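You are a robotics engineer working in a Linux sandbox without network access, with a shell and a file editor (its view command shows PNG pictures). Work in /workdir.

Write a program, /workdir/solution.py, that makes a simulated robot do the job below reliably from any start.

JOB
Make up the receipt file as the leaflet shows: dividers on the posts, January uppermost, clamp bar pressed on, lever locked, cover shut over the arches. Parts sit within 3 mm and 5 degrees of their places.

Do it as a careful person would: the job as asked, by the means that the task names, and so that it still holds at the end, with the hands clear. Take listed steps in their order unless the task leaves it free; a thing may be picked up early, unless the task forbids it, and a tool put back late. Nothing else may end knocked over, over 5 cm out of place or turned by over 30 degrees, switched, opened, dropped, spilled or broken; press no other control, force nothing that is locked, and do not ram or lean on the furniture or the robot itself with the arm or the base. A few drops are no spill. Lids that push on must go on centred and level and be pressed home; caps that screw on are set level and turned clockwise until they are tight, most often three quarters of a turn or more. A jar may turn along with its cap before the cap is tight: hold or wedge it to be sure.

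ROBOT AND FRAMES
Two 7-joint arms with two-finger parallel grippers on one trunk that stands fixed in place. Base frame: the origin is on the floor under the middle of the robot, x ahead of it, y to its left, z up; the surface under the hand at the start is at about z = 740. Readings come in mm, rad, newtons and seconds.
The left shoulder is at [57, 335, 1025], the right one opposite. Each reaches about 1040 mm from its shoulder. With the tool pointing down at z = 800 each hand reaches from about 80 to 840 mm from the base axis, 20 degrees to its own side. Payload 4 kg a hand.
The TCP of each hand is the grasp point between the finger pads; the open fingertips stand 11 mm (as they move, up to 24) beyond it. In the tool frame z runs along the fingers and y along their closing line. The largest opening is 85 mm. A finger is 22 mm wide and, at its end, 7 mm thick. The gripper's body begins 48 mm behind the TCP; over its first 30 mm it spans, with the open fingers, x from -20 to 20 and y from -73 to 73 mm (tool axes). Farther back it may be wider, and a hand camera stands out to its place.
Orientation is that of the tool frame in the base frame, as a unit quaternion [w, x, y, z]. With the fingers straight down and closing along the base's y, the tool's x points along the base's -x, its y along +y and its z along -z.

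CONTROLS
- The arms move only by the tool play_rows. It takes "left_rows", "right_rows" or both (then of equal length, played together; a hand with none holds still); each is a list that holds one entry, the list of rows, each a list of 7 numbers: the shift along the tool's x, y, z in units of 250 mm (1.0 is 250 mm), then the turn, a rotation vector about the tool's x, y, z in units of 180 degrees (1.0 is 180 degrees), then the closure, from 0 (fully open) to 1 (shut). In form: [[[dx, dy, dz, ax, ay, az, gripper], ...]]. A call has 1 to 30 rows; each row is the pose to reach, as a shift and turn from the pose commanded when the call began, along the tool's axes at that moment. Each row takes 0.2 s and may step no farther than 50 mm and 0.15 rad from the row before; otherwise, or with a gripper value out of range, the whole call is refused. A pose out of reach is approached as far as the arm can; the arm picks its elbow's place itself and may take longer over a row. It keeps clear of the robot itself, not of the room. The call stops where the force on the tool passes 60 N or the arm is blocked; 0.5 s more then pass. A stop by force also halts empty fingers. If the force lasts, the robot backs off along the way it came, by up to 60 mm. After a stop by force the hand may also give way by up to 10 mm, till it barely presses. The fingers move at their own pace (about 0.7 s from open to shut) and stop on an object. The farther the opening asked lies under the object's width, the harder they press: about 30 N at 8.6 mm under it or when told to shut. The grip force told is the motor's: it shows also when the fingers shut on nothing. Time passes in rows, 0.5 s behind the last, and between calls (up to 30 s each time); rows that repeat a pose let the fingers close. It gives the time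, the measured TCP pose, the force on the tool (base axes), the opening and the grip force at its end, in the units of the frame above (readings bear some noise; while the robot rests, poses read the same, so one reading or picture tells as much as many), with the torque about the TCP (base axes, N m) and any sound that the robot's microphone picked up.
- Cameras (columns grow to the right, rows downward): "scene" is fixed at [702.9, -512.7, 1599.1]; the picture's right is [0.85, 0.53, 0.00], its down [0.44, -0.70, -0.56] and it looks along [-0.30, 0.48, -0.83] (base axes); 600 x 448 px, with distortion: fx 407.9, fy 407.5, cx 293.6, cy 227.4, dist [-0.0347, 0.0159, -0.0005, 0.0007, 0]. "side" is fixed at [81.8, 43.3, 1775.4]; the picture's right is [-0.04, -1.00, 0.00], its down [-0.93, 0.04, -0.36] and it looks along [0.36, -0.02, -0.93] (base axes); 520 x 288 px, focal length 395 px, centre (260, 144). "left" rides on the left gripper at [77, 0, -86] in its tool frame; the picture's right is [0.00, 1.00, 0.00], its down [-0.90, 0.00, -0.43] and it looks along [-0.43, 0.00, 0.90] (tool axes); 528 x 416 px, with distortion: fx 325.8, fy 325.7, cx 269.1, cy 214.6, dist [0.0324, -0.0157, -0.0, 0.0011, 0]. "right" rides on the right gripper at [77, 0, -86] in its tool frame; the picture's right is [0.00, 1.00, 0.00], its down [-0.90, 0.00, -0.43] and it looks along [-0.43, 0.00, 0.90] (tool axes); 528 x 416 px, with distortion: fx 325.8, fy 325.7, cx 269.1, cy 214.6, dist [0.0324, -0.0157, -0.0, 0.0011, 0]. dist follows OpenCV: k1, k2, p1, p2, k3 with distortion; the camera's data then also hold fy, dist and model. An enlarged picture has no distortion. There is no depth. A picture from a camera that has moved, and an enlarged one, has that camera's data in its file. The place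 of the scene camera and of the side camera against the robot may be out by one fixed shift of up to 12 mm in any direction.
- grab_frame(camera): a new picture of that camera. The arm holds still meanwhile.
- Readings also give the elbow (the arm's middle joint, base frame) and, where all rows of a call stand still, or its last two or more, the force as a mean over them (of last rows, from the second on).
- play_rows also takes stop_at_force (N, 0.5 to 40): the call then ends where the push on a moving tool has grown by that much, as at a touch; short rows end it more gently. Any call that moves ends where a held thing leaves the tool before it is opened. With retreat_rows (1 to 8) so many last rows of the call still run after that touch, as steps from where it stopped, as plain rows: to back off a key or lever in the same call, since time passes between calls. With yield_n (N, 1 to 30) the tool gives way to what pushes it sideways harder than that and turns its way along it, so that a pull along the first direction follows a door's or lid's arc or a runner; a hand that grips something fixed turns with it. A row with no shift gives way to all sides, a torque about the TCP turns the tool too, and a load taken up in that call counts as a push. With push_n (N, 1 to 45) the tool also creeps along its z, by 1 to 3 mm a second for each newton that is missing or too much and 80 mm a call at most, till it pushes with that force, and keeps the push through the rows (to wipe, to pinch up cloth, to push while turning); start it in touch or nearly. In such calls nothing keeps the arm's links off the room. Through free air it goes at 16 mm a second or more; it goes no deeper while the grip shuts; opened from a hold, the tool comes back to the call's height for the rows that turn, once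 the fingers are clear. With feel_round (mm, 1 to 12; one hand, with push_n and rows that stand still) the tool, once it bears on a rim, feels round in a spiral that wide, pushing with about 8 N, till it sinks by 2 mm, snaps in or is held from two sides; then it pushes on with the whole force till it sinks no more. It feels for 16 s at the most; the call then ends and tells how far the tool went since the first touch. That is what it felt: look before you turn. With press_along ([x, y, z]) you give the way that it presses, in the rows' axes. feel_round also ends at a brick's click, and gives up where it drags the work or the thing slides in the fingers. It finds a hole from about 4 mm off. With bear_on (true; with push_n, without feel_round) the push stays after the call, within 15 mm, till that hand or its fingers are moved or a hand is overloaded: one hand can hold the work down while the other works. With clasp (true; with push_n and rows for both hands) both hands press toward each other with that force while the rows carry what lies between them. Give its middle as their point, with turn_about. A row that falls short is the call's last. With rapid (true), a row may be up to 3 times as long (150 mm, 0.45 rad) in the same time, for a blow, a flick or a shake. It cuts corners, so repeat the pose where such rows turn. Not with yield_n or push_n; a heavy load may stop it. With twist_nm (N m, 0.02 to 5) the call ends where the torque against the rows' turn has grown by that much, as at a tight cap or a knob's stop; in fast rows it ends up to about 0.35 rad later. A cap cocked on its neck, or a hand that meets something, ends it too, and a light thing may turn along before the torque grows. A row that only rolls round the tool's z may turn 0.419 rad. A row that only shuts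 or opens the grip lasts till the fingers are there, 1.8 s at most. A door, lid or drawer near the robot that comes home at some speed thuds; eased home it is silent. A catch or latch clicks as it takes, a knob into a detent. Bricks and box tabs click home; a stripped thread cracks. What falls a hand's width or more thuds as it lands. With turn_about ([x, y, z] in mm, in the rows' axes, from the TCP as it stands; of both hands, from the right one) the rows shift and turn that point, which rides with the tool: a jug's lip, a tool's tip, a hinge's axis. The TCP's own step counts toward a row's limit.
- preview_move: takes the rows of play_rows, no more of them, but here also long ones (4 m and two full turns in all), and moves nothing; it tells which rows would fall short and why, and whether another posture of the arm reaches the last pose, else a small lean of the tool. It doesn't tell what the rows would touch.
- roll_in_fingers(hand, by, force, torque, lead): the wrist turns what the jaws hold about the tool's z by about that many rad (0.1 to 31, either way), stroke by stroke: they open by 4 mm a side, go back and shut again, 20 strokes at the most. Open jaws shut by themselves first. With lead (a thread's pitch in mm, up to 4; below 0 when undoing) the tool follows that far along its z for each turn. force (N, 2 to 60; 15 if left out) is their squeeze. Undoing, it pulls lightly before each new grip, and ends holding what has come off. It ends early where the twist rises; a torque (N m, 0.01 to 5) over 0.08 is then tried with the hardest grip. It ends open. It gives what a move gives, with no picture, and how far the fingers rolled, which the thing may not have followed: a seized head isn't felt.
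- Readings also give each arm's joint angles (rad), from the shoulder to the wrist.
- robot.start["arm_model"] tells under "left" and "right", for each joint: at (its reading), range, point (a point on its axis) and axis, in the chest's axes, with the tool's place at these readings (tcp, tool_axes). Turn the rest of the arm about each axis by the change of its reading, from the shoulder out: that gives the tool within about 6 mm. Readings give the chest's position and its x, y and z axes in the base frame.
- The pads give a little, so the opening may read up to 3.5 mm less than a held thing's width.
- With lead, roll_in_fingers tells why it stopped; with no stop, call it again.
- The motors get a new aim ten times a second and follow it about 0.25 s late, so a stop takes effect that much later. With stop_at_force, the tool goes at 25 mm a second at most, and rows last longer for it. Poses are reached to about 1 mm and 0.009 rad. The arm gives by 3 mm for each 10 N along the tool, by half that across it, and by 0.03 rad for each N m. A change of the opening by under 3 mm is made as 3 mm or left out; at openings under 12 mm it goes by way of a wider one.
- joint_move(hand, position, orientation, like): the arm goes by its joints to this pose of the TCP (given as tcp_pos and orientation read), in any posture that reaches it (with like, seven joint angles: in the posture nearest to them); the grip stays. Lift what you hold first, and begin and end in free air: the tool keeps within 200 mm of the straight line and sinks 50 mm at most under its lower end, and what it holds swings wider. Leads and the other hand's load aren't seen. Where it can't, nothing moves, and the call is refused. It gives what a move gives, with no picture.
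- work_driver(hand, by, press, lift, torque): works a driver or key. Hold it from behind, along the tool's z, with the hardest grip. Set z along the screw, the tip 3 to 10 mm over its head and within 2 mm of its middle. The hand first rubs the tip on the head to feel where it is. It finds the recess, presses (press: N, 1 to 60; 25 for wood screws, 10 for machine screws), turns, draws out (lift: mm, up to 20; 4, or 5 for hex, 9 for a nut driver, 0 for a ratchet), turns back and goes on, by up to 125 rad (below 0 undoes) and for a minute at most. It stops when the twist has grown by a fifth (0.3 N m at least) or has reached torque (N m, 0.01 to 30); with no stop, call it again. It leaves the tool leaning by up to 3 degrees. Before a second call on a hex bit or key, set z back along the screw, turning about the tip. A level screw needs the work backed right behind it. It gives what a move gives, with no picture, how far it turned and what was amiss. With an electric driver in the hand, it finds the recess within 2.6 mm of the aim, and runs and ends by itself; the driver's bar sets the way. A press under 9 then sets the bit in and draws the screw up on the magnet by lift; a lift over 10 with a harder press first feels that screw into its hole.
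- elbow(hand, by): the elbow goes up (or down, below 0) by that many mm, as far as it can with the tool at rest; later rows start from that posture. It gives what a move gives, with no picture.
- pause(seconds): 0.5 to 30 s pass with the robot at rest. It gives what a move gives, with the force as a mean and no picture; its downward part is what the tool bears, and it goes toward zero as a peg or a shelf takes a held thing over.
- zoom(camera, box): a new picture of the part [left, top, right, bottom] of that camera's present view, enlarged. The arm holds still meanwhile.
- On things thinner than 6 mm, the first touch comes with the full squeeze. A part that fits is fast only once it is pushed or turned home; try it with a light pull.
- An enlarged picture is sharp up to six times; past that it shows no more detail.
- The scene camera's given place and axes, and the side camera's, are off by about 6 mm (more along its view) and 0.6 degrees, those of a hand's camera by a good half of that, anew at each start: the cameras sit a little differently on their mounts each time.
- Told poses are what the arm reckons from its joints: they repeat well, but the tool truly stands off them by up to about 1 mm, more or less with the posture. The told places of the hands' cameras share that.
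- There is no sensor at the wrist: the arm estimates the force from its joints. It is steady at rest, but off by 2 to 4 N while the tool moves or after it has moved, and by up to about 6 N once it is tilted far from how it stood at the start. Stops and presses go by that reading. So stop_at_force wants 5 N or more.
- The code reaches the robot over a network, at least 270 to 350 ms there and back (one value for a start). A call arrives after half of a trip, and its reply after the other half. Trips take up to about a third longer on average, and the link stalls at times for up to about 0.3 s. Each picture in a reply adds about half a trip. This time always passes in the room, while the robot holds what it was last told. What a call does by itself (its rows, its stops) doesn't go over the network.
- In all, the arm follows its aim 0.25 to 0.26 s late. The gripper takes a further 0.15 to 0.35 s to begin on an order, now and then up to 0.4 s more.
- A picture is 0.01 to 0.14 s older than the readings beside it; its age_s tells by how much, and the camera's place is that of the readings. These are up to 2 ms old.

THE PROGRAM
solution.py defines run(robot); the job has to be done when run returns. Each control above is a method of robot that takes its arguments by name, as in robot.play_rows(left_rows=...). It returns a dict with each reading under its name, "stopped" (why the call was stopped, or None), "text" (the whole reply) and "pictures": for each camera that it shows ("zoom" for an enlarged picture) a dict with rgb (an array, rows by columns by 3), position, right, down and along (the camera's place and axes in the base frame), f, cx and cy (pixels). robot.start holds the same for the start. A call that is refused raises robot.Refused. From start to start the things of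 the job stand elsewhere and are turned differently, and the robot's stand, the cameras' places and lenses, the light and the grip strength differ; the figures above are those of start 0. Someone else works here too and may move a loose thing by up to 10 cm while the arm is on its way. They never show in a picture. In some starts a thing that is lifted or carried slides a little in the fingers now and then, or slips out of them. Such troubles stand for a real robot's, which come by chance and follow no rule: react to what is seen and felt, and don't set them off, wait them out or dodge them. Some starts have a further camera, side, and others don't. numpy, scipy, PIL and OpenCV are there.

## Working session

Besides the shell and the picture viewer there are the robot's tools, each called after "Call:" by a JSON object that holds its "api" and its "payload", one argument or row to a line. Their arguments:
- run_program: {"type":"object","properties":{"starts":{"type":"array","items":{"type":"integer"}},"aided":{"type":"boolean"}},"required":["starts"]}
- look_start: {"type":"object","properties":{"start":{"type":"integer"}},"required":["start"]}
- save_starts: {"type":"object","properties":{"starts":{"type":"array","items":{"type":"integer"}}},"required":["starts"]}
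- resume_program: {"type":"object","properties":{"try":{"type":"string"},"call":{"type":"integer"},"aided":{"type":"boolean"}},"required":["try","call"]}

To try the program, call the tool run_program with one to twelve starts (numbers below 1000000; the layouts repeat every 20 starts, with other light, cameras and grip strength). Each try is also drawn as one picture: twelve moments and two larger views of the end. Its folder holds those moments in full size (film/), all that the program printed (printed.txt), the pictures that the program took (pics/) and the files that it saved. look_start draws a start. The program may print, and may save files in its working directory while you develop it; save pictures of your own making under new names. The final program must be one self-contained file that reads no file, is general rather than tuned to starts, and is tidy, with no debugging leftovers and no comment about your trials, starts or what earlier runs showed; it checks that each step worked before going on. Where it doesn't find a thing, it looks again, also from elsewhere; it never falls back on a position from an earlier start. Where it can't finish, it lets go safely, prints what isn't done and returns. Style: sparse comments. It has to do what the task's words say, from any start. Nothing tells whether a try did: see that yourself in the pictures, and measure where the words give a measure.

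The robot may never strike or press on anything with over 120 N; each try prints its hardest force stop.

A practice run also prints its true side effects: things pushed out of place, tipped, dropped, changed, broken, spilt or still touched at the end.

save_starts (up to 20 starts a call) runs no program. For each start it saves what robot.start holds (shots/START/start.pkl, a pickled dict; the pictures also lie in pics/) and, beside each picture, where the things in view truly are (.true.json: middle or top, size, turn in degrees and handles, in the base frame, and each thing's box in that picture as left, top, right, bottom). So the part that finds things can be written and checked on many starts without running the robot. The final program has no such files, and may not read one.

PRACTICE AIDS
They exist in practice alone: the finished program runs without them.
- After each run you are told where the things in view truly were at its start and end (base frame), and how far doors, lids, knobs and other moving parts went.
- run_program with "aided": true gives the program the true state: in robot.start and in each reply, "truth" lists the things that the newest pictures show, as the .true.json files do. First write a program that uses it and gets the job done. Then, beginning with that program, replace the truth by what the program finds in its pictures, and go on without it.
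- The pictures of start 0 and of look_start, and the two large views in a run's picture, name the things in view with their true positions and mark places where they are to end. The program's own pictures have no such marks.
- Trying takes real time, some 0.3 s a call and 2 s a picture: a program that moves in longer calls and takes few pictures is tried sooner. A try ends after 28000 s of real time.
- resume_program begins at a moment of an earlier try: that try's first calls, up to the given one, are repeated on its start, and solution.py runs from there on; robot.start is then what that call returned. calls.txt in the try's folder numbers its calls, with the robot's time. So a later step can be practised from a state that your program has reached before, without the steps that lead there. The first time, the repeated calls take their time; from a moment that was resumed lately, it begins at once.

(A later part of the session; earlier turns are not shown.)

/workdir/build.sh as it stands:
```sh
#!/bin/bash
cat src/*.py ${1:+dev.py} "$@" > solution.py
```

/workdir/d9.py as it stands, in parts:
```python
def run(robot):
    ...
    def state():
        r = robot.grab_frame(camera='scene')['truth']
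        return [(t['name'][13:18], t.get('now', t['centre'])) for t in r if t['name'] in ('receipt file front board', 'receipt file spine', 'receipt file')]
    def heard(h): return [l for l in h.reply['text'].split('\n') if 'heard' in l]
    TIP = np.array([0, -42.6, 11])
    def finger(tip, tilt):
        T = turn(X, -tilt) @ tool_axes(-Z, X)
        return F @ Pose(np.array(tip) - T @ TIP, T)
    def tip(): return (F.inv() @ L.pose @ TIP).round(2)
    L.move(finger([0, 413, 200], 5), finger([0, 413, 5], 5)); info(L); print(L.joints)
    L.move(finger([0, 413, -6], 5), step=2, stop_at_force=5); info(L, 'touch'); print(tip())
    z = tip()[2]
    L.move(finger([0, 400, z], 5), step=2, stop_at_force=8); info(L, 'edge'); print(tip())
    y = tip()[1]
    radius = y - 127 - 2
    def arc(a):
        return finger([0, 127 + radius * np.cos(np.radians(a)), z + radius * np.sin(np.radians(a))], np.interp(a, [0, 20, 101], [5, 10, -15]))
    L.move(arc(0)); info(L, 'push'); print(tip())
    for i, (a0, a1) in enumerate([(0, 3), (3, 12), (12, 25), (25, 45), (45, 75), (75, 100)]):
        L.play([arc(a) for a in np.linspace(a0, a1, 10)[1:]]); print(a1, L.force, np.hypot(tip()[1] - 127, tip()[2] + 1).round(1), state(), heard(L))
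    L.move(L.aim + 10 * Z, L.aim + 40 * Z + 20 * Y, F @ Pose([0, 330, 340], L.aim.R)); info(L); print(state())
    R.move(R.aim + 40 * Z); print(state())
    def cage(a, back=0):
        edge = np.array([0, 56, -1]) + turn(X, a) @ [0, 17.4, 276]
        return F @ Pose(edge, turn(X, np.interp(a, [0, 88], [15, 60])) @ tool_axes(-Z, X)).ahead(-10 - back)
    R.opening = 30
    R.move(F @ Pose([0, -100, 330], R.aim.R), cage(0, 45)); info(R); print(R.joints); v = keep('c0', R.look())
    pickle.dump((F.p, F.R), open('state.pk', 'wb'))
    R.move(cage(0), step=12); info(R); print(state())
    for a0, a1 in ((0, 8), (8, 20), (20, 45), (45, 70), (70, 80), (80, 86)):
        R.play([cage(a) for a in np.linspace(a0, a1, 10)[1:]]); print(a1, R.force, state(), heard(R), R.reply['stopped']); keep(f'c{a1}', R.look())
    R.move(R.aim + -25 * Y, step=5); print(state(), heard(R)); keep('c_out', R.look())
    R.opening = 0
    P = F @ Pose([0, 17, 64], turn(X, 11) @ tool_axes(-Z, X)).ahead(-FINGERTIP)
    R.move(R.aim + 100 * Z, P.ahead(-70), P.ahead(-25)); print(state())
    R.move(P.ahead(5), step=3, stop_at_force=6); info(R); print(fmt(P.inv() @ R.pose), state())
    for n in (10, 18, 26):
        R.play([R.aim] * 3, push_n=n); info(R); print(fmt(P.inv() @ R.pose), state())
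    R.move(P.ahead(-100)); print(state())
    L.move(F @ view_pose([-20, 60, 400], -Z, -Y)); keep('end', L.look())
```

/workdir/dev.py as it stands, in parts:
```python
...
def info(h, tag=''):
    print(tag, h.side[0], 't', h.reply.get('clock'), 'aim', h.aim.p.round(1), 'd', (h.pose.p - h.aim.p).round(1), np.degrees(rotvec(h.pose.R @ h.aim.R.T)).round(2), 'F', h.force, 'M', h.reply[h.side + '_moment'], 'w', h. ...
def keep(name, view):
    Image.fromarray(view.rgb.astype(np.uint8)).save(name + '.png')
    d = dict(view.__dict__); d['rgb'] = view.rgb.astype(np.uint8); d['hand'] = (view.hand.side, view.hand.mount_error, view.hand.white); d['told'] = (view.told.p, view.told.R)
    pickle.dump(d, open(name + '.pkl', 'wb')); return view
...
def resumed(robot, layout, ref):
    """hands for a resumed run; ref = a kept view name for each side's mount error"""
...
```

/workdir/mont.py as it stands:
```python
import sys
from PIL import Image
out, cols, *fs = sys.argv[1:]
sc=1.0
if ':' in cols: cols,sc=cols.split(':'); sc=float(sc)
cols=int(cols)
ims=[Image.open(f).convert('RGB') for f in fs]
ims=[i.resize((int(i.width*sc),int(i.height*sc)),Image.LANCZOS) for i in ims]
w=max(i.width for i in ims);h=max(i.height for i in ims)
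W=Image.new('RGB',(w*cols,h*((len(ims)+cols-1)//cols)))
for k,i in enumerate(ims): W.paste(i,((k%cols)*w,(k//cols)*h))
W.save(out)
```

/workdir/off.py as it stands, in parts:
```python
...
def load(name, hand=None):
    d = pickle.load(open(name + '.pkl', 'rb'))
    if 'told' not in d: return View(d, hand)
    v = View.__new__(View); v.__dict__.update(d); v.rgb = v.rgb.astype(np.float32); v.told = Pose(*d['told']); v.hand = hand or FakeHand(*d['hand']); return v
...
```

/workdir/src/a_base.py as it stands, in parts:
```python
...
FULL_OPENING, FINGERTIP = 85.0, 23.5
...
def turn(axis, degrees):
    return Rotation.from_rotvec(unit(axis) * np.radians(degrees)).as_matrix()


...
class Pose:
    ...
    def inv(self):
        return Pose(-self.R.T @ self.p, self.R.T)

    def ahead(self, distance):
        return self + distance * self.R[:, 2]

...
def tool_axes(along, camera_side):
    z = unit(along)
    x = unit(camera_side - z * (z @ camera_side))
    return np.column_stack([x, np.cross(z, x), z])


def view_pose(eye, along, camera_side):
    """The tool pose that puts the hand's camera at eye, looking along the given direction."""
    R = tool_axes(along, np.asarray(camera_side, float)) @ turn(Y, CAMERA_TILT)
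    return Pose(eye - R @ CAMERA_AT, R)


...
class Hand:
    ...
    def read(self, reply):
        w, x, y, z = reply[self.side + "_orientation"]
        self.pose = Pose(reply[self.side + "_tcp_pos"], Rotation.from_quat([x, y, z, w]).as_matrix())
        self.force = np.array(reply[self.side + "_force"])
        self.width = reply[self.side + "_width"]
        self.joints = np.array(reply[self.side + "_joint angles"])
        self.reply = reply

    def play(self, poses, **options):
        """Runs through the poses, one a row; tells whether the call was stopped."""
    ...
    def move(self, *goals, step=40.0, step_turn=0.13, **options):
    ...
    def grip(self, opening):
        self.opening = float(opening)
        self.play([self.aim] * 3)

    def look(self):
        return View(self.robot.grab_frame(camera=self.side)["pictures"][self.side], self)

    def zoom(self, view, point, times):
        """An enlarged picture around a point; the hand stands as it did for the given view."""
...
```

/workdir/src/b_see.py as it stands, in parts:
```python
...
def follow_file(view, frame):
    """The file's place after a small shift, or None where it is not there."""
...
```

```bash
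cd /workdir; head -5 runs/020_start6/printed.txt | cut -c1-250; tail -28 runs/020_start6/calls.txt | tr '\n' ';'; ls runs/020_start6/film runs/020_start6
```

```text
[ 383.57 -222.45  750.  ] rv [0.   0.   0.01]
 l t 387.7 aim [383.5 149.1 769.7] d [-0.3  0.7 -0.6] [-0.04  0.24  0.32] F [0.7 0.4 0.5] M [-0.06, 0.1, 0.03] w 85.2 
[ 0.122  0.668 -0.436  2.135  0.501  0.393 -0.939]
touch l t 389.6 aim [383.5 149.5 763.2] d [0. 0. 0.] [0. 0. 0.] F [1.3 1.  0.7] M [-0.11, 0.1, -0.13] w 85.2 stopped in row 6 (left hand): the force on the tool changed 
[-2.2000e-01  4.1345e+02 -1.4200e+00]
252 380.4 s grab_frame;253 381.1 s zoom;254 382.6 s pause;255 382.9 s grab_frame;256 387.7 s play_rows;257 389.6 s play_rows;258 391.7 s play_rows;259 393.0 s play_rows;260 395.6 s play_rows;261 395.9 s grab_frame;262 398.7 s play_rows;263 399.0 s grab_frame;264 401.8 s play_rows;265 402.1 s grab_frame;266 404.9 s play_rows;267 405.2 s grab_frame;268 407.9 s play_rows;269 408.3 s grab_frame;270 411.9 s play_rows;271 412.2 s grab_frame;272 413.4 s play_rows;273 413.7 s grab_frame;274 415.3 s play_rows;275 415.6 s grab_frame;276 419.0 s play_rows;277 419.3 s grab_frame;278 420.6 s play_rows;279 420.9 s grab_frame;runs/020_start6:
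c0.pkl
c0.png
calls.txt
film
film.png
pics
printed.txt
solution.py
state.pk

runs/020_start6/film:
00_326s.png
01_345s.png
02_364s.png
03_396s.png
04_399s.png
05_402s.png
06_405s.png
07_408s.png
08_412s.png
09_416s.png
10_421s.png
11_422s.png
```

View /workdir/runs/020_start6/film.png

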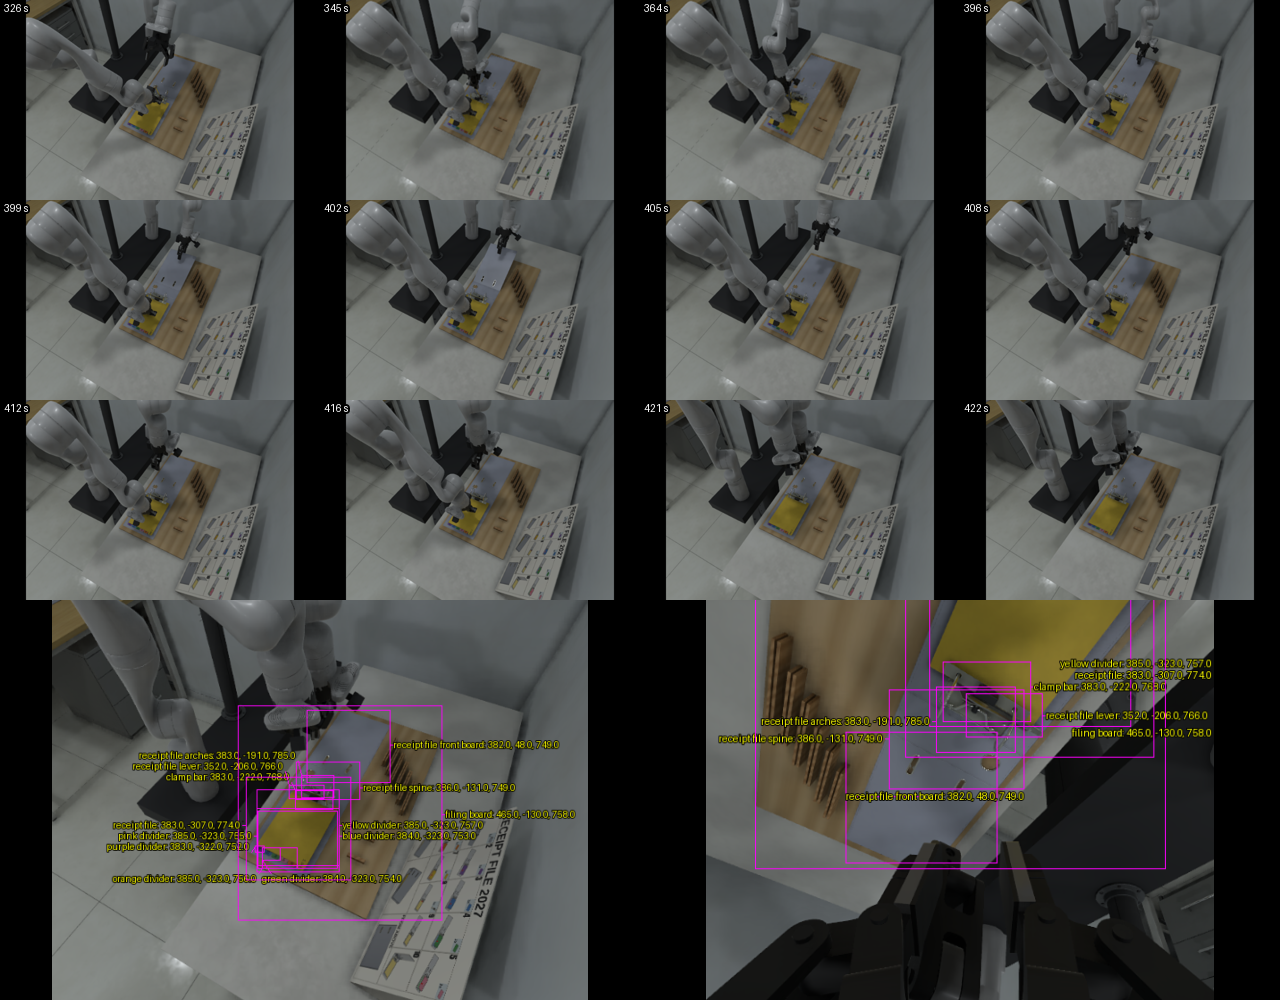

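```bash
cd /workdir
cat > d10.py <<'E'

def run(robot):
    d = '/workdir/runs/015_start6/'
    L, R = resumed(robot, 6, [d + 'hover', d + 'hover_r']); L.opening = 85; R.opening = 0
    F = follow_file(L.look(), Pose([383.15, -222.5, 750]))
    def state():
        r = robot.grab_frame(camera='scene')['truth']
        return [t.get('now', t['centre']) for n in ('receipt file front board', 'receipt file spine', 'receipt file') for t in r if t['name'] == n]
    def odd(h): return [l[:200] for l in h.reply['text'].split('\n') if not l.startswith(('left_', 'right_', 'clock', 'chest', 'truth'))]
    TIP = np.array([0, -42.6, 11])
    def finger(tip, tilt):
        T = turn(X, -tilt) @ tool_axes(-Z, X)
        return F @ Pose(np.array(tip) - T @ TIP, T)
    def tip(): return (F.inv() @ L.pose @ TIP).round(2)
    L.move(finger([0, 413, 200], 5))
    for pre, top in ((2, 60), (3, 60), (4.5, 60), (3.5, 100)):
        L.move(finger([0, 414, 5], 5))
        L.move(finger([0, 414, -6], 5), step=2, stop_at_force=5)
        z = tip()[2]
        L.move(finger([0, 400, z], 5), step=2, stop_at_force=8)
        y = tip()[1]
        radius = y - 127 - pre
        def arc(a, r=0):
            return finger([0, 127 + (radius + r) * np.cos(np.radians(a)), z + (radius + r) * np.sin(np.radians(a))], np.interp(a, [0, 20, 101], [5, 5, -13]))
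        L.move(arc(0)); print('pre', pre, 'z', z, 'y', y, tip(), L.force)
        for a0, a1 in [(0, 20), (20, 40), (40, 60), (60, 80), (80, 100)]:
            if a1 > top: break
            L.play([arc(a) for a in np.linspace(a0, a1, 9)[1:]]); print(a1, L.force, round(np.hypot(tip()[1] - 127, tip()[2] - z) - radius, 1), state(), odd(L))
        if top < 100:
            L.play([arc(a) for a in np.linspace(60, 0, 25)[1:]]); print('back', L.force, state())
            L.move(arc(0, 10))
    print(L.joints, L.reply['left_elbow'])
    L.move(L.aim + 10 * Z); print(odd(L)); L.move(F @ Pose([0, 330, 340], L.aim.R)); info(L); print(state(), odd(L), L.joints)
E
./build.sh d10.py
```

```text
(no output)
```

Call:
{"api": "resume_program", "payload": {
  "try": "019_start6",
  "call": 253,
  "aided": true
}}

```text
start 6: the program ran to its end; ended at 482 s after 59 calls; force stops 0; side effects: rf january is still touched; picture: runs/021_start6/film.png
truly, at the start (base frame, mm): purple divider middle [535.0, 30.0, 822.0], turned -90.0 degrees; blue divider middle [601.0, -60.0, 822.0], turned -90.0 degrees; green divider middle [557.0, 0.0, 822.0], turned -90.0 degrees; pink divider middle [623.0, -90.0, 822.0], turned -90.0 degrees; orange divider middle [513.0, 60.0, 822.0], turned -90.0 degrees; yellow divider middle [579.0, -30.0, 822.0], turned -90.0 degrees; clamp bar middle [527.0, -323.0, 756.0], turned -179.0 degrees; receipt file lever middle [383.0, -206.0, 812.0], turned to 68.0 degrees (shut 0.0, open 68.0); receipt file arches middle [382.0, -177.0, 787.0], turned to 24.0 degrees (shut 0.0, open 25.0); receipt file middle [382.0, -307.0, 774.0], turned -90.0 degrees; receipt file front board middle [382.0, 48.0, 749.0], turned to -0.0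 degrees (shut 101.0, open 0.0); filing board middle [465.0, -130.0, 758.0], turned -90.0 degrees; receipt file spine middle [386.0, -130.0, 749.0], turned to 0.0 degrees (shut 90.0, open 0.0); receipt file upper eyelet spring middle [384.0, -56.0, 750.0], slid to 0.0 (shut 0.0, open 2.0); receipt file lower eyelet spring middle [380.0, -56.0, 750.0], slid to -0.0 (shut 0.0, open 2.0); receipt file leaflet middle [776.0, -408.0, 873.0], turned -93.0 degrees
truly, at the end (base frame, mm): purple divider middle [383.0, -323.0, 752.0], turned -89.0 degrees; blue divider middle [385.0, -324.0, 753.0], turned -90.0 degrees; green divider middle [385.0, -324.0, 754.0], turned -90.0 degrees; pink divider middle [385.0, -324.0, 755.0], turned -90.0 degrees; orange divider middle [385.0, -324.0, 756.0], turned -90.0 degrees; yellow divider middle [385.0, -324.0, 757.0], turned -90.0 degrees; clamp bar middle [383.0, -223.0, 768.0], turned 90.0 degrees; receipt file middle [383.0, -308.0, 774.0], turned -90.0 degrees; receipt file lever middle [352.0, -207.0, 766.0], turned to -0.0 degrees (shut 0.0, open 68.0); receipt file arches middle [383.0, -192.0, 785.0], turned to -0.0 degrees (shut 0.0, open 25.0); receipt file spine middle [386.0, -131.0, 749.0], turned to 0.0 degrees (shut 90.0, open 0.0); filing board middle [465.0, -130.0, 758.0], turned -90.0 degrees; receipt file front board middle [382.0, 47.0, 749.0], turned to -0.0 degrees (shut 101.0, open 0.0); receipt file leaflet middle [776.0, -408.0, 873.0], turned -93.0 degrees
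truly, parts that move: receipt file lever turns from 0 (shut) to 68 (open) degrees: 68 at the start, -0 to 68 on the way, -0 at the end; receipt file arches turns from 0 (shut) to 25 (open) degrees: 24 at the start, -0 to 24 on the way, -0 at the end; receipt file front board turns from 101 (shut) to 0 (open) degrees: -0 at the start, -0 to 99.9 on the way, -0 at the end; receipt file spine turns from 90 (shut) to 0 (open) degrees: 0 at the start, 0 to 0 on the way, 0 at the end; receipt file upper eyelet spring slides from 0 (shut) to 2 (open) mm: 0 at the start, 0 to 0 on the way, 0 at the end; receipt file lower eyelet spring slides from 0 (shut) to 2 (open) mm: -0 at the start, -0 to -0 on the way, -0 at the end
[4.887, -2.443]"]
60 [1.2 1.7 1.4] 1.7 [-0.0, 0.0, [383.0, -307.0, 774.0]] ["left joints allow a turn about the tool's z of: [4.712, -2.269]"]
back [-0.6  2.2  5.9] [-0.0, 0.0, [383.0, -307.0, 774.0]]
pre 3 z -1.33 y 408.8 [ 2.5000e-01  4.0844e+02 -1.5000e+00] [1.6 7.3 0.8]
20 [1.4 5.1 1.4] 2.5 [19.8, -0.0, [383.0, -307.0, 774.0]] ["left joints allow a turn about the tool's z of: [4.887, -3.665]"]
40 [0.7 6.1 3.4] 2.7 [39.7, -0.0, [383.0, -307.0, 774.0]] ["left joints allow a turn about the tool's z of: [4.887, -2.443]"]
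60 [0.2 3.2 5.5] 2.7 [59.5, -0.0, [383.0, -307.0, 774.0]] ["left joints allow a turn about the tool's z of: [4.712, -2.269]"]
back [1.6 4.6 1.7] [-0.0, 0.0, [383.0, -308.0, 774.0]]
pre 4.5 z -1.29 y 408.47 [ -0.62 408.27  -1.72] [-0.2 10.3  2.1]
20 [0.9 7.3 3.2] 3.8 [19.8, -0.0, [383.0, -308.0, 774.0]] ["left joints allow a turn about the tool's z of: [4.887, -3.665]"]
40 [0.7 5.6 3.1] 4.4 [39.7, -0.0, [383.0, -308.0, 774.0]] ["left joints allow a turn about the tool's z of: [4.887, -2.443]"]
60 [0.9 6.  6.8] 4.4 [59.6, -0.0, [383.0, -308.0, 774.0]] ["left joints allow a turn about the tool's z of: [4.712, -2.269]"]
back [1.3 6.8 2.5] [-0.0, 0.0, [383.0, -308.0, 774.0]]
pre 3.5 z -1.39 y 408.03 [ 2.7000e-01  4.0781e+02 -1.5900e+00] [2.4 6.4 1.7]
20 [1.3 6.5 1.4] 3.1 [19.8, -0.0, [383.0, -308.0, 774.0]] ["left joints allow a turn about the tool's z of: [4.712, -3.665]"]
40 [-0.9  6.5  2.5] 2.9 [39.5, -0.0, [383.0, -308.0, 774.0]] ["left joints allow a turn about the tool's z of: [4.887, -2.443]"]
60 [-1.3  3.7  4. ] 3.9 [59.5, -0.0, [383.0, -308.0, 774.0]] ["left joints allow a turn about the tool's z of: [4.712, -2.269]"]
80 [0.2 3.2 3.9] 4.9 [79.3, -0.0, [383.0, -308.0, 774.0]] ["left joints allow a turn about the tool's z of: [4.538, -2.094]"]
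100 [2.3 2.5 7. ] 4.7 [99.9, -0.0, [383.0, -308.0, 774.0]] ["left joints allow a turn about the tool's z of: [4.014, -2.094]"]
[ 1.073e+00  1.047e+00  1.330e-01  2.110e-01  2.000e-03  2.068e+00
 -9.860e-01] [239.0, 11.9, 1235.1]
['left hand out of reach, approached as far as the arm can: row 1 (row 1: joint 6 at its end (1 is at the shoulder); short by 8.0 mm and 0.0 rad)', "left joints allow a turn about the tool's z of: [4.014, -2.094]"]
 l t 481.4 aim [ 384.6  111.6 1080.9] d [0. 0. 0.] [0. 0. 0.] F [1.4 0.4 0.3] M [0.05, 0.19, -0.07] w 85.2 
[-0.0, 0.0, [383.0, -308.0, 774.0]] ["left joints allow a turn about the tool's z of: [4.014, -3.491]"] [ 0.827  0.288  0.161  1.426  0.117  1.566 -0.672]
```

```bash
cd /workdir
python3 - <<'E'
s=open('d9.py').read()
s=s.replace("radius = y - 127 - 2\n","radius = y - 127 - 5\n").replace("np.interp(a, [0, 20, 101], [5, 10, -15])","np.interp(a, [0, 40], [4, 10])").replace(", 5)",", 4)")
s=s.replace("[(0, 3), (3, 12), (12, 25), (25, 45), (45, 75), (75, 100)]","[(0, 20), (20, 50), (50, 80), (80, 99)]").replace("np.linspace(a0, a1, 10)[1:]]); print(a1, L.force","np.linspace(a0, a1, 12)[1:]]); print(a1, L.force")
s=s.replace("L.move(L.aim + 10 * Z, L.aim + 40 * Z + 20 * Y, F @ Pose([0, 330, 340], L.aim.R)); info(L); print(state())","print(L.joints); assert not L.move(L.aim + 15 * Z, L.aim + 30 * Z + 40 * Y, F @ Pose([0, 330, 340], L.aim.R)); print(state())")
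s=s.replace("R.move(F @ Pose([0, -100, 330], R.aim.R), cage(0, 45)); info(R)","assert not R.move(F @ Pose([0, -100, 330], R.aim.R), cage(0, 45)); info(R)")
s=s.replace("return [(t['name'][13:18], t.get('now', t['centre'])) for t in r if t['name'] in ('receipt file front board', 'receipt file spine', 'receipt file')]","return [t.get('now', t['centre']) for n in ('receipt file front board', 'receipt file spine', 'receipt file') for t in r if t['name'] == n]")
s=s.replace("4)); info(L); print(L.joints)","4))").replace("; info(L, 'touch')","").replace("; info(L, 'edge')","").replace("; info(L, 'push')","")
open('d9.py','w').write(s)
E
./build.sh d9.py
```

```text
(no output)
```

Call:
{"api": "resume_program", "payload": {
  "try": "019_start6",
  "call": 253,
  "aided": true
}}

```text
start 6: the program ran to its end; ended at 465 s after 57 calls; force stops 0; side effects: none; picture: runs/022_start6/film.png
truly, at the start (base frame, mm): purple divider middle [535.0, 30.0, 822.0], turned -90.0 degrees; blue divider middle [601.0, -60.0, 822.0], turned -90.0 degrees; green divider middle [557.0, 0.0, 822.0], turned -90.0 degrees; pink divider middle [623.0, -90.0, 822.0], turned -90.0 degrees; orange divider middle [513.0, 60.0, 822.0], turned -90.0 degrees; yellow divider middle [579.0, -30.0, 822.0], turned -90.0 degrees; clamp bar middle [527.0, -323.0, 756.0], turned -179.0 degrees; receipt file lever middle [383.0, -206.0, 812.0], turned to 68.0 degrees (shut 0.0, open 68.0); receipt file arches middle [382.0, -177.0, 787.0], turned to 24.0 degrees (shut 0.0, open 25.0); receipt file middle [382.0, -307.0, 774.0], turned -90.0 degrees; receipt file front board middle [382.0, 48.0, 749.0], turned to -0.0 degrees (shut 101.0, open 0.0); filing board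 middle [465.0, -130.0, 758.0], turned -90.0 degrees; receipt file spine middle [386.0, -130.0, 749.0], turned to 0.0 degrees (shut 90.0, open 0.0); receipt file upper eyelet spring middle [384.0, -56.0, 750.0], slid to 0.0 (shut 0.0, open 2.0); receipt file lower eyelet spring middle [380.0, -56.0, 750.0], slid to -0.0 (shut 0.0, open 2.0); receipt file leaflet middle [776.0, -408.0, 873.0], turned -93.0 degrees
truly, at the end (base frame, mm): purple divider middle [383.0, -321.0, 752.0], turned -90.0 degrees; blue divider middle [385.0, -322.0, 753.0], turned -90.0 degrees; green divider middle [385.0, -322.0, 754.0], turned -90.0 degrees; pink divider middle [385.0, -322.0, 755.0], turned -90.0 degrees; orange divider middle [385.0, -322.0, 756.0], turned -90.0 degrees; yellow divider middle [385.0, -322.0, 757.0], turned -90.0 degrees; clamp bar middle [383.0, -221.0, 768.0], turned 90.0 degrees; receipt file upper eyelet spring middle [386.0, -198.0, 814.0], slid to 0.7 (shut 0.0, open 2.0); receipt file lower eyelet spring middle [380.0, -198.0, 814.0], slid to 0.7 (shut 0.0, open 2.0); receipt file front board middle [383.0, -301.0, 802.0], turned to 101.8 degrees (shut 101.0, open 0.0); receipt file arches middle [383.0, -190.0, 785.0], turned to -0.0 degrees (shut 0.0, open 25.0); receipt file spine middle [387.0, -162.0, 784.0], turned to 85.1 degrees (shut 90.0, open 0.0); receipt file lever middle [352.0, -205.0, 766.0], turned to -0.0 degrees (shut 0.0, open 68.0); receipt file middle [383.0, -306.0, 774.0], turned -90.0 degrees; filing board middle [465.0, -130.0, 758.0], turned -90.0 degrees; receipt file leaflet middle [776.0, -408.0, 873.0], turned -93.0 degrees
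truly, parts that move: receipt file lever turns from 0 (shut) to 68 (open) degrees: 68 at the start, -0 to 68 on the way, -0 at the end; receipt file arches turns from 0 (shut) to 25 (open) degrees: 24 at the start, -0 to 24 on the way, -0 at the end; receipt file front board turns from 101 (shut) to 0 (open) degrees: -0 at the start, -0 to 108 on the way, 101.8 at the end; receipt file spine turns from 90 (shut) to 0 (open) degrees: 0 at the start, 0 to 85.1 on the way, 85.1 at the end; receipt file upper eyelet spring slides from 0 (shut) to 2 (open) mm: 0 at the start, 0 to 0.7 on the way, 0.7 at the end; receipt file lower eyelet spring slides from 0 (shut) to 2 (open) mm: -0 at the start, -0 to 0.7 on the way, 0.7 at the end
[ 383.57 -222.36  750.  ] rv [0.   0.   0.01]
[ -0.6  413.62  -1.57]
[ -0.67 408.97  -1.4 ]
[ -0.59 408.67  -1.5 ]
20 [2.  8.8 2.6] 280.9 [19.7, -0.0, [383.0, -307.0, 774.0]] []
50 [-1.6  8.2  6.5] 281.0 [49.5, -0.0, [383.0, -307.0, 774.0]] []
80 [1.5 2.  5.4] 279.8 [81.1, -0.0, [383.0, -308.0, 774.0]] []
99 [1.3 2.  2.1] 276.8 [98.7, 0.0, [383.0, -307.0, 774.0]] []
[ 0.642  0.698 -0.689  1.019  0.356  1.381 -1.201]
[98.6, 0.0, [383.0, -307.0, 774.0]]
[98.5, 0.0, [383.0, -307.0, 774.0]]
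 r t 417.4 aim [ 383.6 -163.2 1078.1] d [ 0.8  1.2 -0.3] [-0.18  0.24 -0.09] F [ 0.8 -0.8 -0.2] M [0.12, 0.09, 0.04] w 30.0 
[-0.752  0.232 -1.232  1.689 -0.014  1.26  -0.459]
 r t 419.8 aim [ 383.6 -151.6 1034.7] d [ 0.2  1.2 -0.1] [-0.18  0.26 -0.21] F [ 0.7 -1.2 -0.3] M [0.22, 0.02, 0.05] w 30.0 
[98.5, 0.0, [383.0, -307.0, 774.0]]
8 [-0.7 -0.5 -1.3] [105.5, 0.0, [383.0, -307.0, 774.0]] [] None
20 [ 0.1  0.3 -0.5] [108.0, 9.6, [383.0, -307.0, 774.0]] [] None
45 [ 0.9 -0.3  0.3] [108.0, 40.9, [383.0, -307.0, 774.0]] [] None
70 [ 0.1  0.  -0.4] [108.0, 67.0, [383.0, -307.0, 774.0]] [] None
80 [-0.4  0.2  5.6] [107.3, 71.6, [383.0, -307.0, 774.0]] [] None
86 [-3.9 -1.1 47.4] [106.2, 73.9, [383.0, -307.0, 774.0]] [] None
[101.8, 84.1, [383.0, -307.0, 774.0]] []
[101.8, 84.1, [383.0, -307.0, 774.0]]
 r t 452.7 aim [ 383.8 -210.7  839.3] d [0. 0. 0.] [0. 0. 0.] F [ 0.6 -1.5  1.6] M [0.25, 0.11, 0.07] w 0.0 stopped in row 10 (right hand): the force on the tool change
[ 0.23  0.41 -2.35] rv [-0.22 -0.24 -0.08] [101.8, 84.2, [383.0, -307.0, 774.0]]
 r t 454.6 aim [ 383.8 -210.7  839.3] d [ 0.1  0.2 -0.4] [-0.11 -0.23 -0.02] F [-0.2 -4.   8.4] M [0.21, 0.08, 0.04] w 0.0 
[ 0.33  0.29 -1.92] rv [-0.33 -0.01 -0.1 ] [101.9, 84.3, [383.0, -307.0, 774.0]]
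 r t 456.5 aim [ 383.8 -210.7  839.3] d [ 0.4  0.1 -0.6] [-0.11 -0.11 -0.01] F [-2.8 -5.4 16.2] M [0.17, 0.15, 0.03] w 0.0 
[ 0.63  0.43 -1.75] rv [-0.33 -0.12 -0.09] [102.0, 84.5, [383.0, -307.0, 774.0]]
 r t 458.4 aim [ 383.8 -210.7  839.3] d [ 0.6  0.1 -1. ] [-0.23 -0.22 -0.14] F [-3.6 -8.1 24.3] M [0.16, 0.18, 0.02] w 0.0 
[ 0.83  0.5  -1.35] rv [-0.45  0.    0.01] [102.0, 84.9, [383.0, -306.0, 774.0]]
[101.8, 85.1, [383.0, -306.0, 774.0]]
```

```bash
cd /workdir; d=runs/022_start6; python3 mont.py tmp/m.png 3 $d/c0.png $d/c45.png $d/c80.png $d/c86.png $d/c_out.png $d/end.png
```

```text
(no output)
```

View /workdir/tmp/m.png

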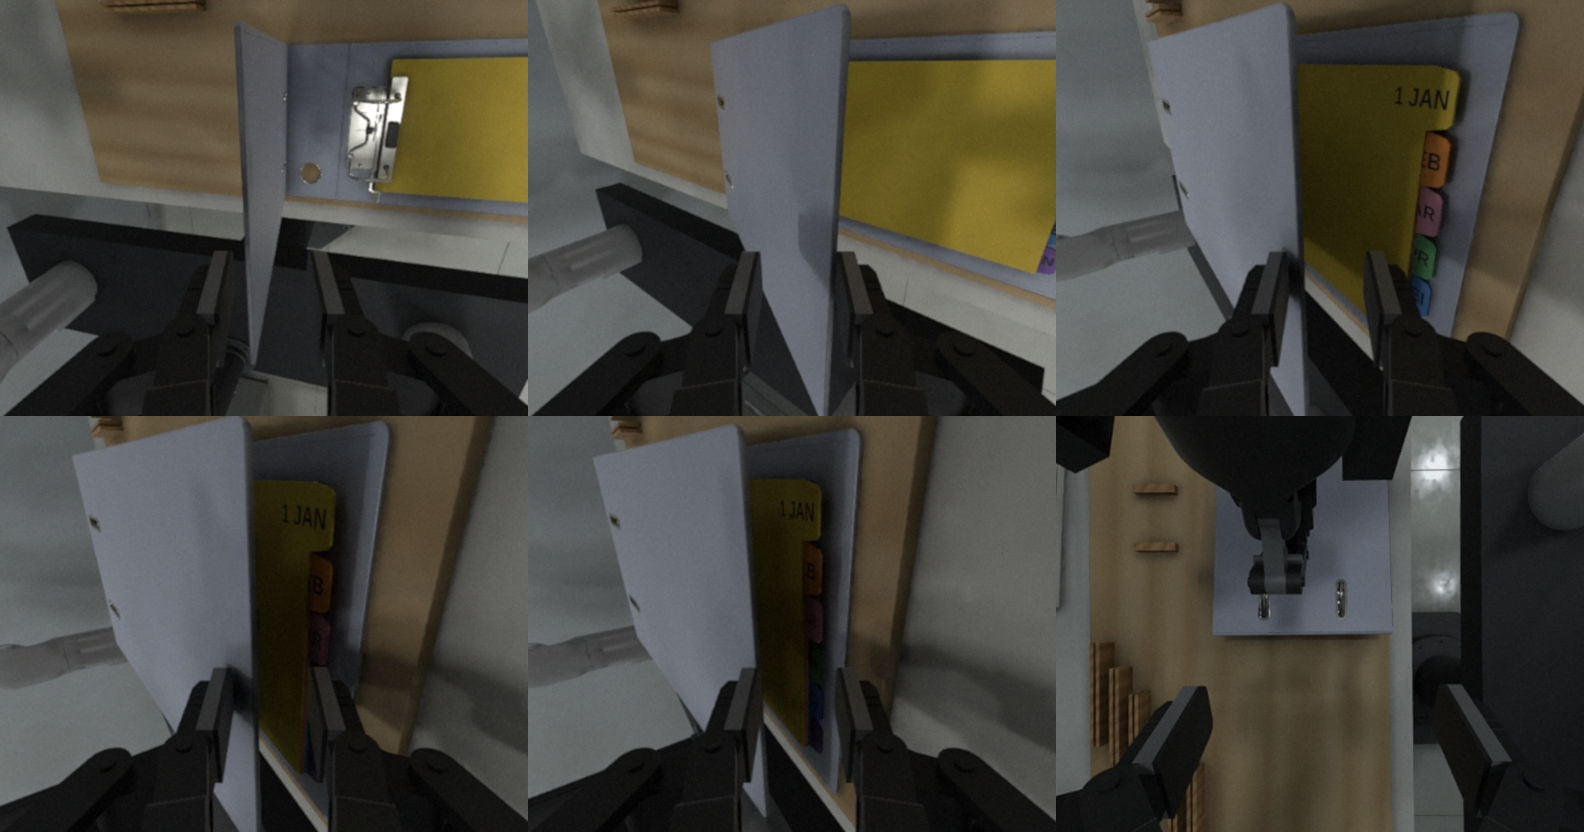

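```bash
cd /workdir; grep -n " 417.4\| 417.7\| 419.8" runs/022_start6/calls.txt; cat > d11.py <<'E'

def run(robot):
    d = '/workdir/runs/015_start6/'
    L, R = resumed(robot, 6, [d + 'hover', d + 'hover_r']); L.opening = 85
    F = Pose(*pickle.load(open('/workdir/runs/022_start6/state.pk', 'rb')))
    def state():
        r = robot.grab_frame(camera='scene')['truth']
        return [t.get('now', t['centre']) for n in ('receipt file front board', 'receipt file spine', 'receipt file', 'receipt file upper eyelet spring') for t in r if t['name'] == n]
    def heard(h): return [l for l in h.reply['text'].split('\n') if 'heard' in l or 'reach' in l]
    def edge(s, phi): return np.array([0, 56, -1]) + turn(X, s) @ (71 * Y) + turn(X, phi) @ (281.2 * Y)
    def jaws(s, phi, tilt, side=0):
        T = turn(X, tilt) @ tool_axes(-Z, X)
        return F @ Pose(edge(s, phi) - T @ [0, side, FINGERTIP - 13], T)
    R.opening = 44
    R.move(jaws(0, 99, 9).ahead(-30)); R.move(jaws(0, 99, 9), step=10, stop_at_force=6); info(R); R.grip(0); info(R); print(state())
    for k0, k1 in ((0, .3), (.3, .7), (.7, 1)):
        R.play([jaws(90 * k, 99 + 51 * k, 9 + 51 * k) for k in np.linspace(k0, k1, 10)[1:]]); print(k1, R.force, R.width, state(), heard(R), R.reply['stopped'])
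    R.opening = 20; R.move(jaws(90, 150, 60, 9), step=4); print(state()); keep('c0', R.look())
    for a0, a1 in ((150, 170), (170, 180), (180, 184), (184, 187), (187, 188)):
        R.play([jaws(90, a, 60, 9) for a in np.linspace(a0, a1, 8)[1:]], stop_at_force=6); print(a1, R.force, state(), heard(R), R.reply['stopped']); keep(f'c{a1}', R.look())
    R.move(R.aim + -25 * Y, step=5); print(state(), heard(R)); keep('c_out', R.look())
    v = L.look(); 
    R.opening = 0
    P = F @ Pose([0, 17, 64], turn(X, 11) @ tool_axes(-Z, X)).ahead(-FINGERTIP)
    R.move(R.aim + 100 * Z, P.ahead(-70), P.ahead(-25)); print(state())
    R.move(P.ahead(5), step=3, stop_at_force=6); print(R.force, (P.inv() @ R.pose).p.round(1), state(), heard(R))
    for n in (10, 18, 26):
        R.play([R.aim] * 3, push_n=n, press_along=(-Z @ R.aim.R).tolist()); print(R.force, (P.inv() @ R.pose).p.round(1), state(), heard(R))
    R.move(P.ahead(-100), P.ahead(-100) + [0, -200, 60]); print(state())
    L.move(F @ view_pose([0, 150, 300], [0, -0.5, -1], -Y)); v = keep('end', L.look()); keep('endz', L.zoom(v, F @ [0, 20, 60], 3))
E
./build.sh d11.py
```

```text
272:272 417.4 s play_rows
273:273 417.7 s grab_frame
274:274 419.8 s play_rows
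```

Call:
{"api": "resume_program", "payload": {
  "try": "022_start6",
  "call": 273,
  "aided": true
}}

```text
start 6: the program ran to its end; ended at 482 s after 48 calls; force stops 0; side effects: none; picture: runs/023_start6/film.png
truly, at the start (base frame, mm): purple divider middle [535.0, 30.0, 822.0], turned -90.0 degrees; blue divider middle [601.0, -60.0, 822.0], turned -90.0 degrees; green divider middle [557.0, 0.0, 822.0], turned -90.0 degrees; pink divider middle [623.0, -90.0, 822.0], turned -90.0 degrees; orange divider middle [513.0, 60.0, 822.0], turned -90.0 degrees; yellow divider middle [579.0, -30.0, 822.0], turned -90.0 degrees; clamp bar middle [527.0, -323.0, 756.0], turned -179.0 degrees; receipt file lever middle [383.0, -206.0, 812.0], turned to 68.0 degrees (shut 0.0, open 68.0); receipt file arches middle [382.0, -177.0, 787.0], turned to 24.0 degrees (shut 0.0, open 25.0); receipt file middle [382.0, -307.0, 774.0], turned -90.0 degrees; receipt file front board middle [382.0, 48.0, 749.0], turned to -0.0 degrees (shut 101.0, open 0.0); filing board middle [465.0, -130.0, 758.0], turned -90.0 degrees; receipt file spine middle [386.0, -130.0, 749.0], turned to 0.0 degrees (shut 90.0, open 0.0); receipt file upper eyelet spring middle [384.0, -56.0, 750.0], slid to 0.0 (shut 0.0, open 2.0); receipt file lower eyelet spring middle [380.0, -56.0, 750.0], slid to -0.0 (shut 0.0, open 2.0); receipt file leaflet middle [776.0, -408.0, 873.0], turned -93.0 degrees
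truly, at the end (base frame, mm): purple divider middle [384.0, -322.0, 752.0], turned -89.0 degrees; green divider middle [385.0, -323.0, 754.0], turned -89.0 degrees; pink divider middle [385.0, -323.0, 755.0], turned -89.0 degrees; orange divider middle [385.0, -323.0, 756.0], turned -89.0 degrees; yellow divider middle [386.0, -323.0, 757.0], turned -89.0 degrees; clamp bar middle [383.0, -222.0, 768.0], turned 90.0 degrees; receipt file upper eyelet spring middle [386.0, -200.0, 814.0], slid to 0.7 (shut 0.0, open 2.0); receipt file lower eyelet spring middle [380.0, -200.0, 814.0], slid to 0.7 (shut 0.0, open 2.0); receipt file spine middle [386.0, -164.0, 784.0], turned to 86.1 degrees (shut 90.0, open 0.0); receipt file arches middle [383.0, -191.0, 785.0], turned to -0.0 degrees (shut 0.0, open 25.0); receipt file lever middle [352.0, -207.0, 766.0], turned to -0.0 degrees (shut 0.0, open 68.0); filing board middle [465.0, -130.0, 758.0], turned -90.0 degrees; receipt file front board middle [384.0, -303.0, 800.0], turned to 101.7 degrees (shut 101.0, open 0.0); receipt file middle [384.0, -307.0, 774.0], turned -90.0 degrees; receipt file leaflet middle [776.0, -408.0, 873.0], turned -93.0 degrees
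truly, parts that move: receipt file lever turns from 0 (shut) to 68 (open) degrees: 68 at the start, -0 to 68 on the way, -0 at the end; receipt file arches turns from 0 (shut) to 25 (open) degrees: 24 at the start, -0 to 24 on the way, -0 at the end; receipt file front board turns from 101 (shut) to 0 (open) degrees: -0 at the start, -0 to 102 on the way, 101.7 at the end; receipt file spine turns from 90 (shut) to 0 (open) degrees: 0 at the start, 0 to 89.9 on the way, 86.1 at the end; receipt file upper eyelet spring slides from 0 (shut) to 2 (open) mm: 0 at the start, 0 to 0.7 on the way, 0.7 at the end; receipt file lower eyelet spring slides from 0 (shut) to 2 (open) mm: -0 at the start, -0 to 0.7 on the way, 0.7 at the end
 r t 423.1 aim [ 383.6 -141.  1037.1] d [-0.7 -0.5 -0.2] [ 0.06 -0.12  0.09] F [-0.2 -0.7 -0.9] M [0.14, -0.03, 0.12] w 43.9 
 r t 425.1 aim [ 383.6 -141.  1037.1] d [-0.6 -0.4 -0. ] [ 0.06 -0.25  0.2 ] F [-0.3 -0.7 -0.9] M [0.15, -0.07, 0.13] w 2.4 
[99.1, 0.0, [383.0, -307.0, 774.0]]
0.3 [-1.5 -0.3 -1.9] 2.4 [87.2, 27.1, [383.0, -307.0, 774.0]] [] None
0.7 [ 0.2 -0.1 -1.4] 2.4 [71.4, 63.2, [383.0, -308.0, 774.0]] [] None
1 [ 0.3  1.9 -0.7] 2.4 [60.1, 89.9, [383.0, -308.0, 774.0]] [] None
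[61.3, 88.9, [383.0, -308.0, 774.0]]
170 [ 1.3  0.3 -0.8] [85.5, 85.0, [383.0, -308.0, 774.0]] [] None
180 [ 1.  -0.4  0.2] [97.8, 83.0, [383.0, -308.0, 774.0]] [] None
184 [0.8 0.8 1.3] [100.8, 83.1, [383.0, -308.0, 774.0]] [] None
187 [ 0.6 -0.1  0.5] [101.9, 83.3, [383.0, -308.0, 774.0]] [] None
188 [ 1.6 -1.6  2.4] [101.9, 84.3, [383.0, -308.0, 774.0]] [] None
[101.8, 84.5, [383.0, -308.0, 774.0]] []
[101.8, 84.5, [383.0, -308.0, 774.0]]
[-0.1 -0.5  0. ] [ 0.5  0.2 -2.3] [101.8, 84.5, [383.0, -308.0, 774.0]] []
[-2.3 -1.6 11.5] [ 0.6  0.4 -1.8] [101.9, 84.7, [383.0, -308.0, 774.0]] []
[-2.7 -3.9 17.9] [ 0.9  1.  -1.5] [101.9, 85.2, [383.0, -308.0, 774.0]] []
[-3.9 -5.  25. ] [ 0.9  1.6 -1. ] [101.9, 85.9, [384.0, -308.0, 774.0]] []
[101.7, 86.1, [384.0, -307.0, 774.0]]
```

```bash
cd /workdir; d=$(ls -d runs/*_start6 | tail -1); python3 mont.py tmp/m.png 3 $d/c0.png $d/c184.png $d/c188.png $d/c_out.png $d/end.png $d/endz.png
```

```text
(no output)
```

View /workdir/tmp/m.png

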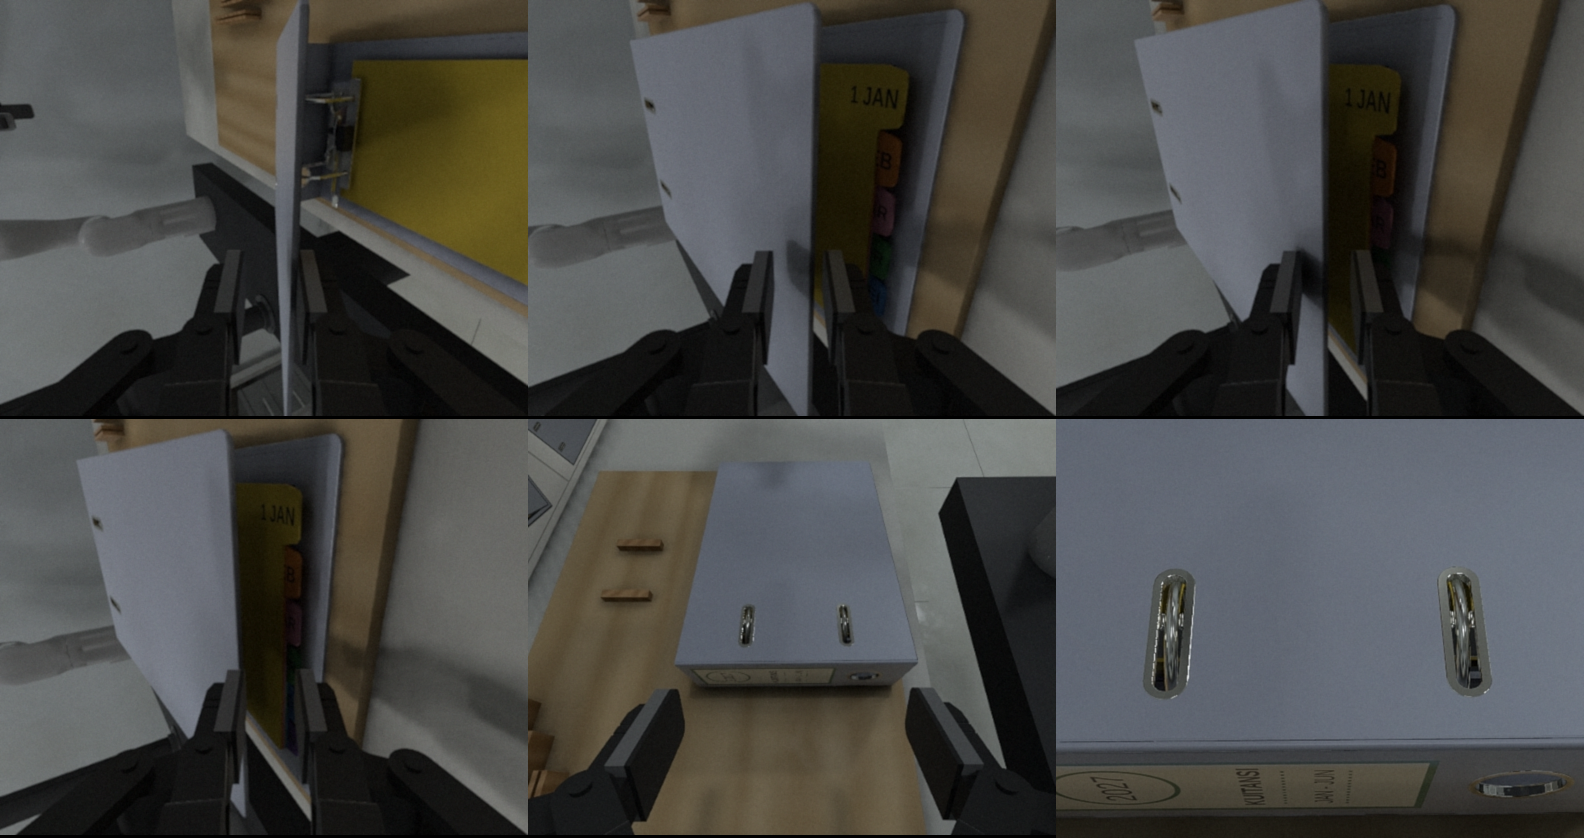

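```bash
cd /workdir
python3 - <<'E'
s=open('d11.py').read()
s=s.replace("jaws(90 * k, 99 + 51 * k, 9 + 51 * k)","jaws(90 * min(1, 1.2 * k), 99 + 66 * k, 9 + 66 * k)").replace("FINGERTIP - 13","FINGERTIP - 15")
s=s.replace("R.opening = 20; R.move(jaws(90, 150, 60, 9), step=4)","print(R.joints); R.opening = 16; R.move(jaws(90, 165, 75, 7), step=4)")
s=s.replace("((150, 170), (170, 180), (180, 184), (184, 187), (187, 188))","((165, 180), (180, 184), (184, 186), (186, 187))").replace("jaws(90, a, 60, 9)","jaws(90, a, 75, 7)")
i=s.index("    P = F @"); j=s.index("    R.move(P.ahead(-100)")
s=s[:i]+'''    print(R.joints)
    P = F @ Pose(edge(90, 191) + turn(X, 191) @ [0, -30, -1], turn(X, 11) @ tool_axes(-Z, X)).ahead(-FINGERTIP)
    R.move(R.aim + 70 * Z, P.ahead(-70), P.ahead(-40)); print(state())
    R.move(P.ahead(0), step=3, stop_at_force=6); print(R.force, (P.inv() @ R.pose).p.round(1), state(), heard(R))
    for n in (-12, -8, -4, 0, 3, 6):
        if n < (P.inv() @ R.aim).p[2]: continue
        stop = R.move(P.ahead(n), step=2, stop_at_force=15); print(n, R.force, (P.inv() @ R.pose).p.round(1), state(), heard(R))
        if R.force[2] > 22: break
'''+s[j:]
open('d11.py','w').write(s)
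E
./build.sh d11.py
```

```text
(no output)
```

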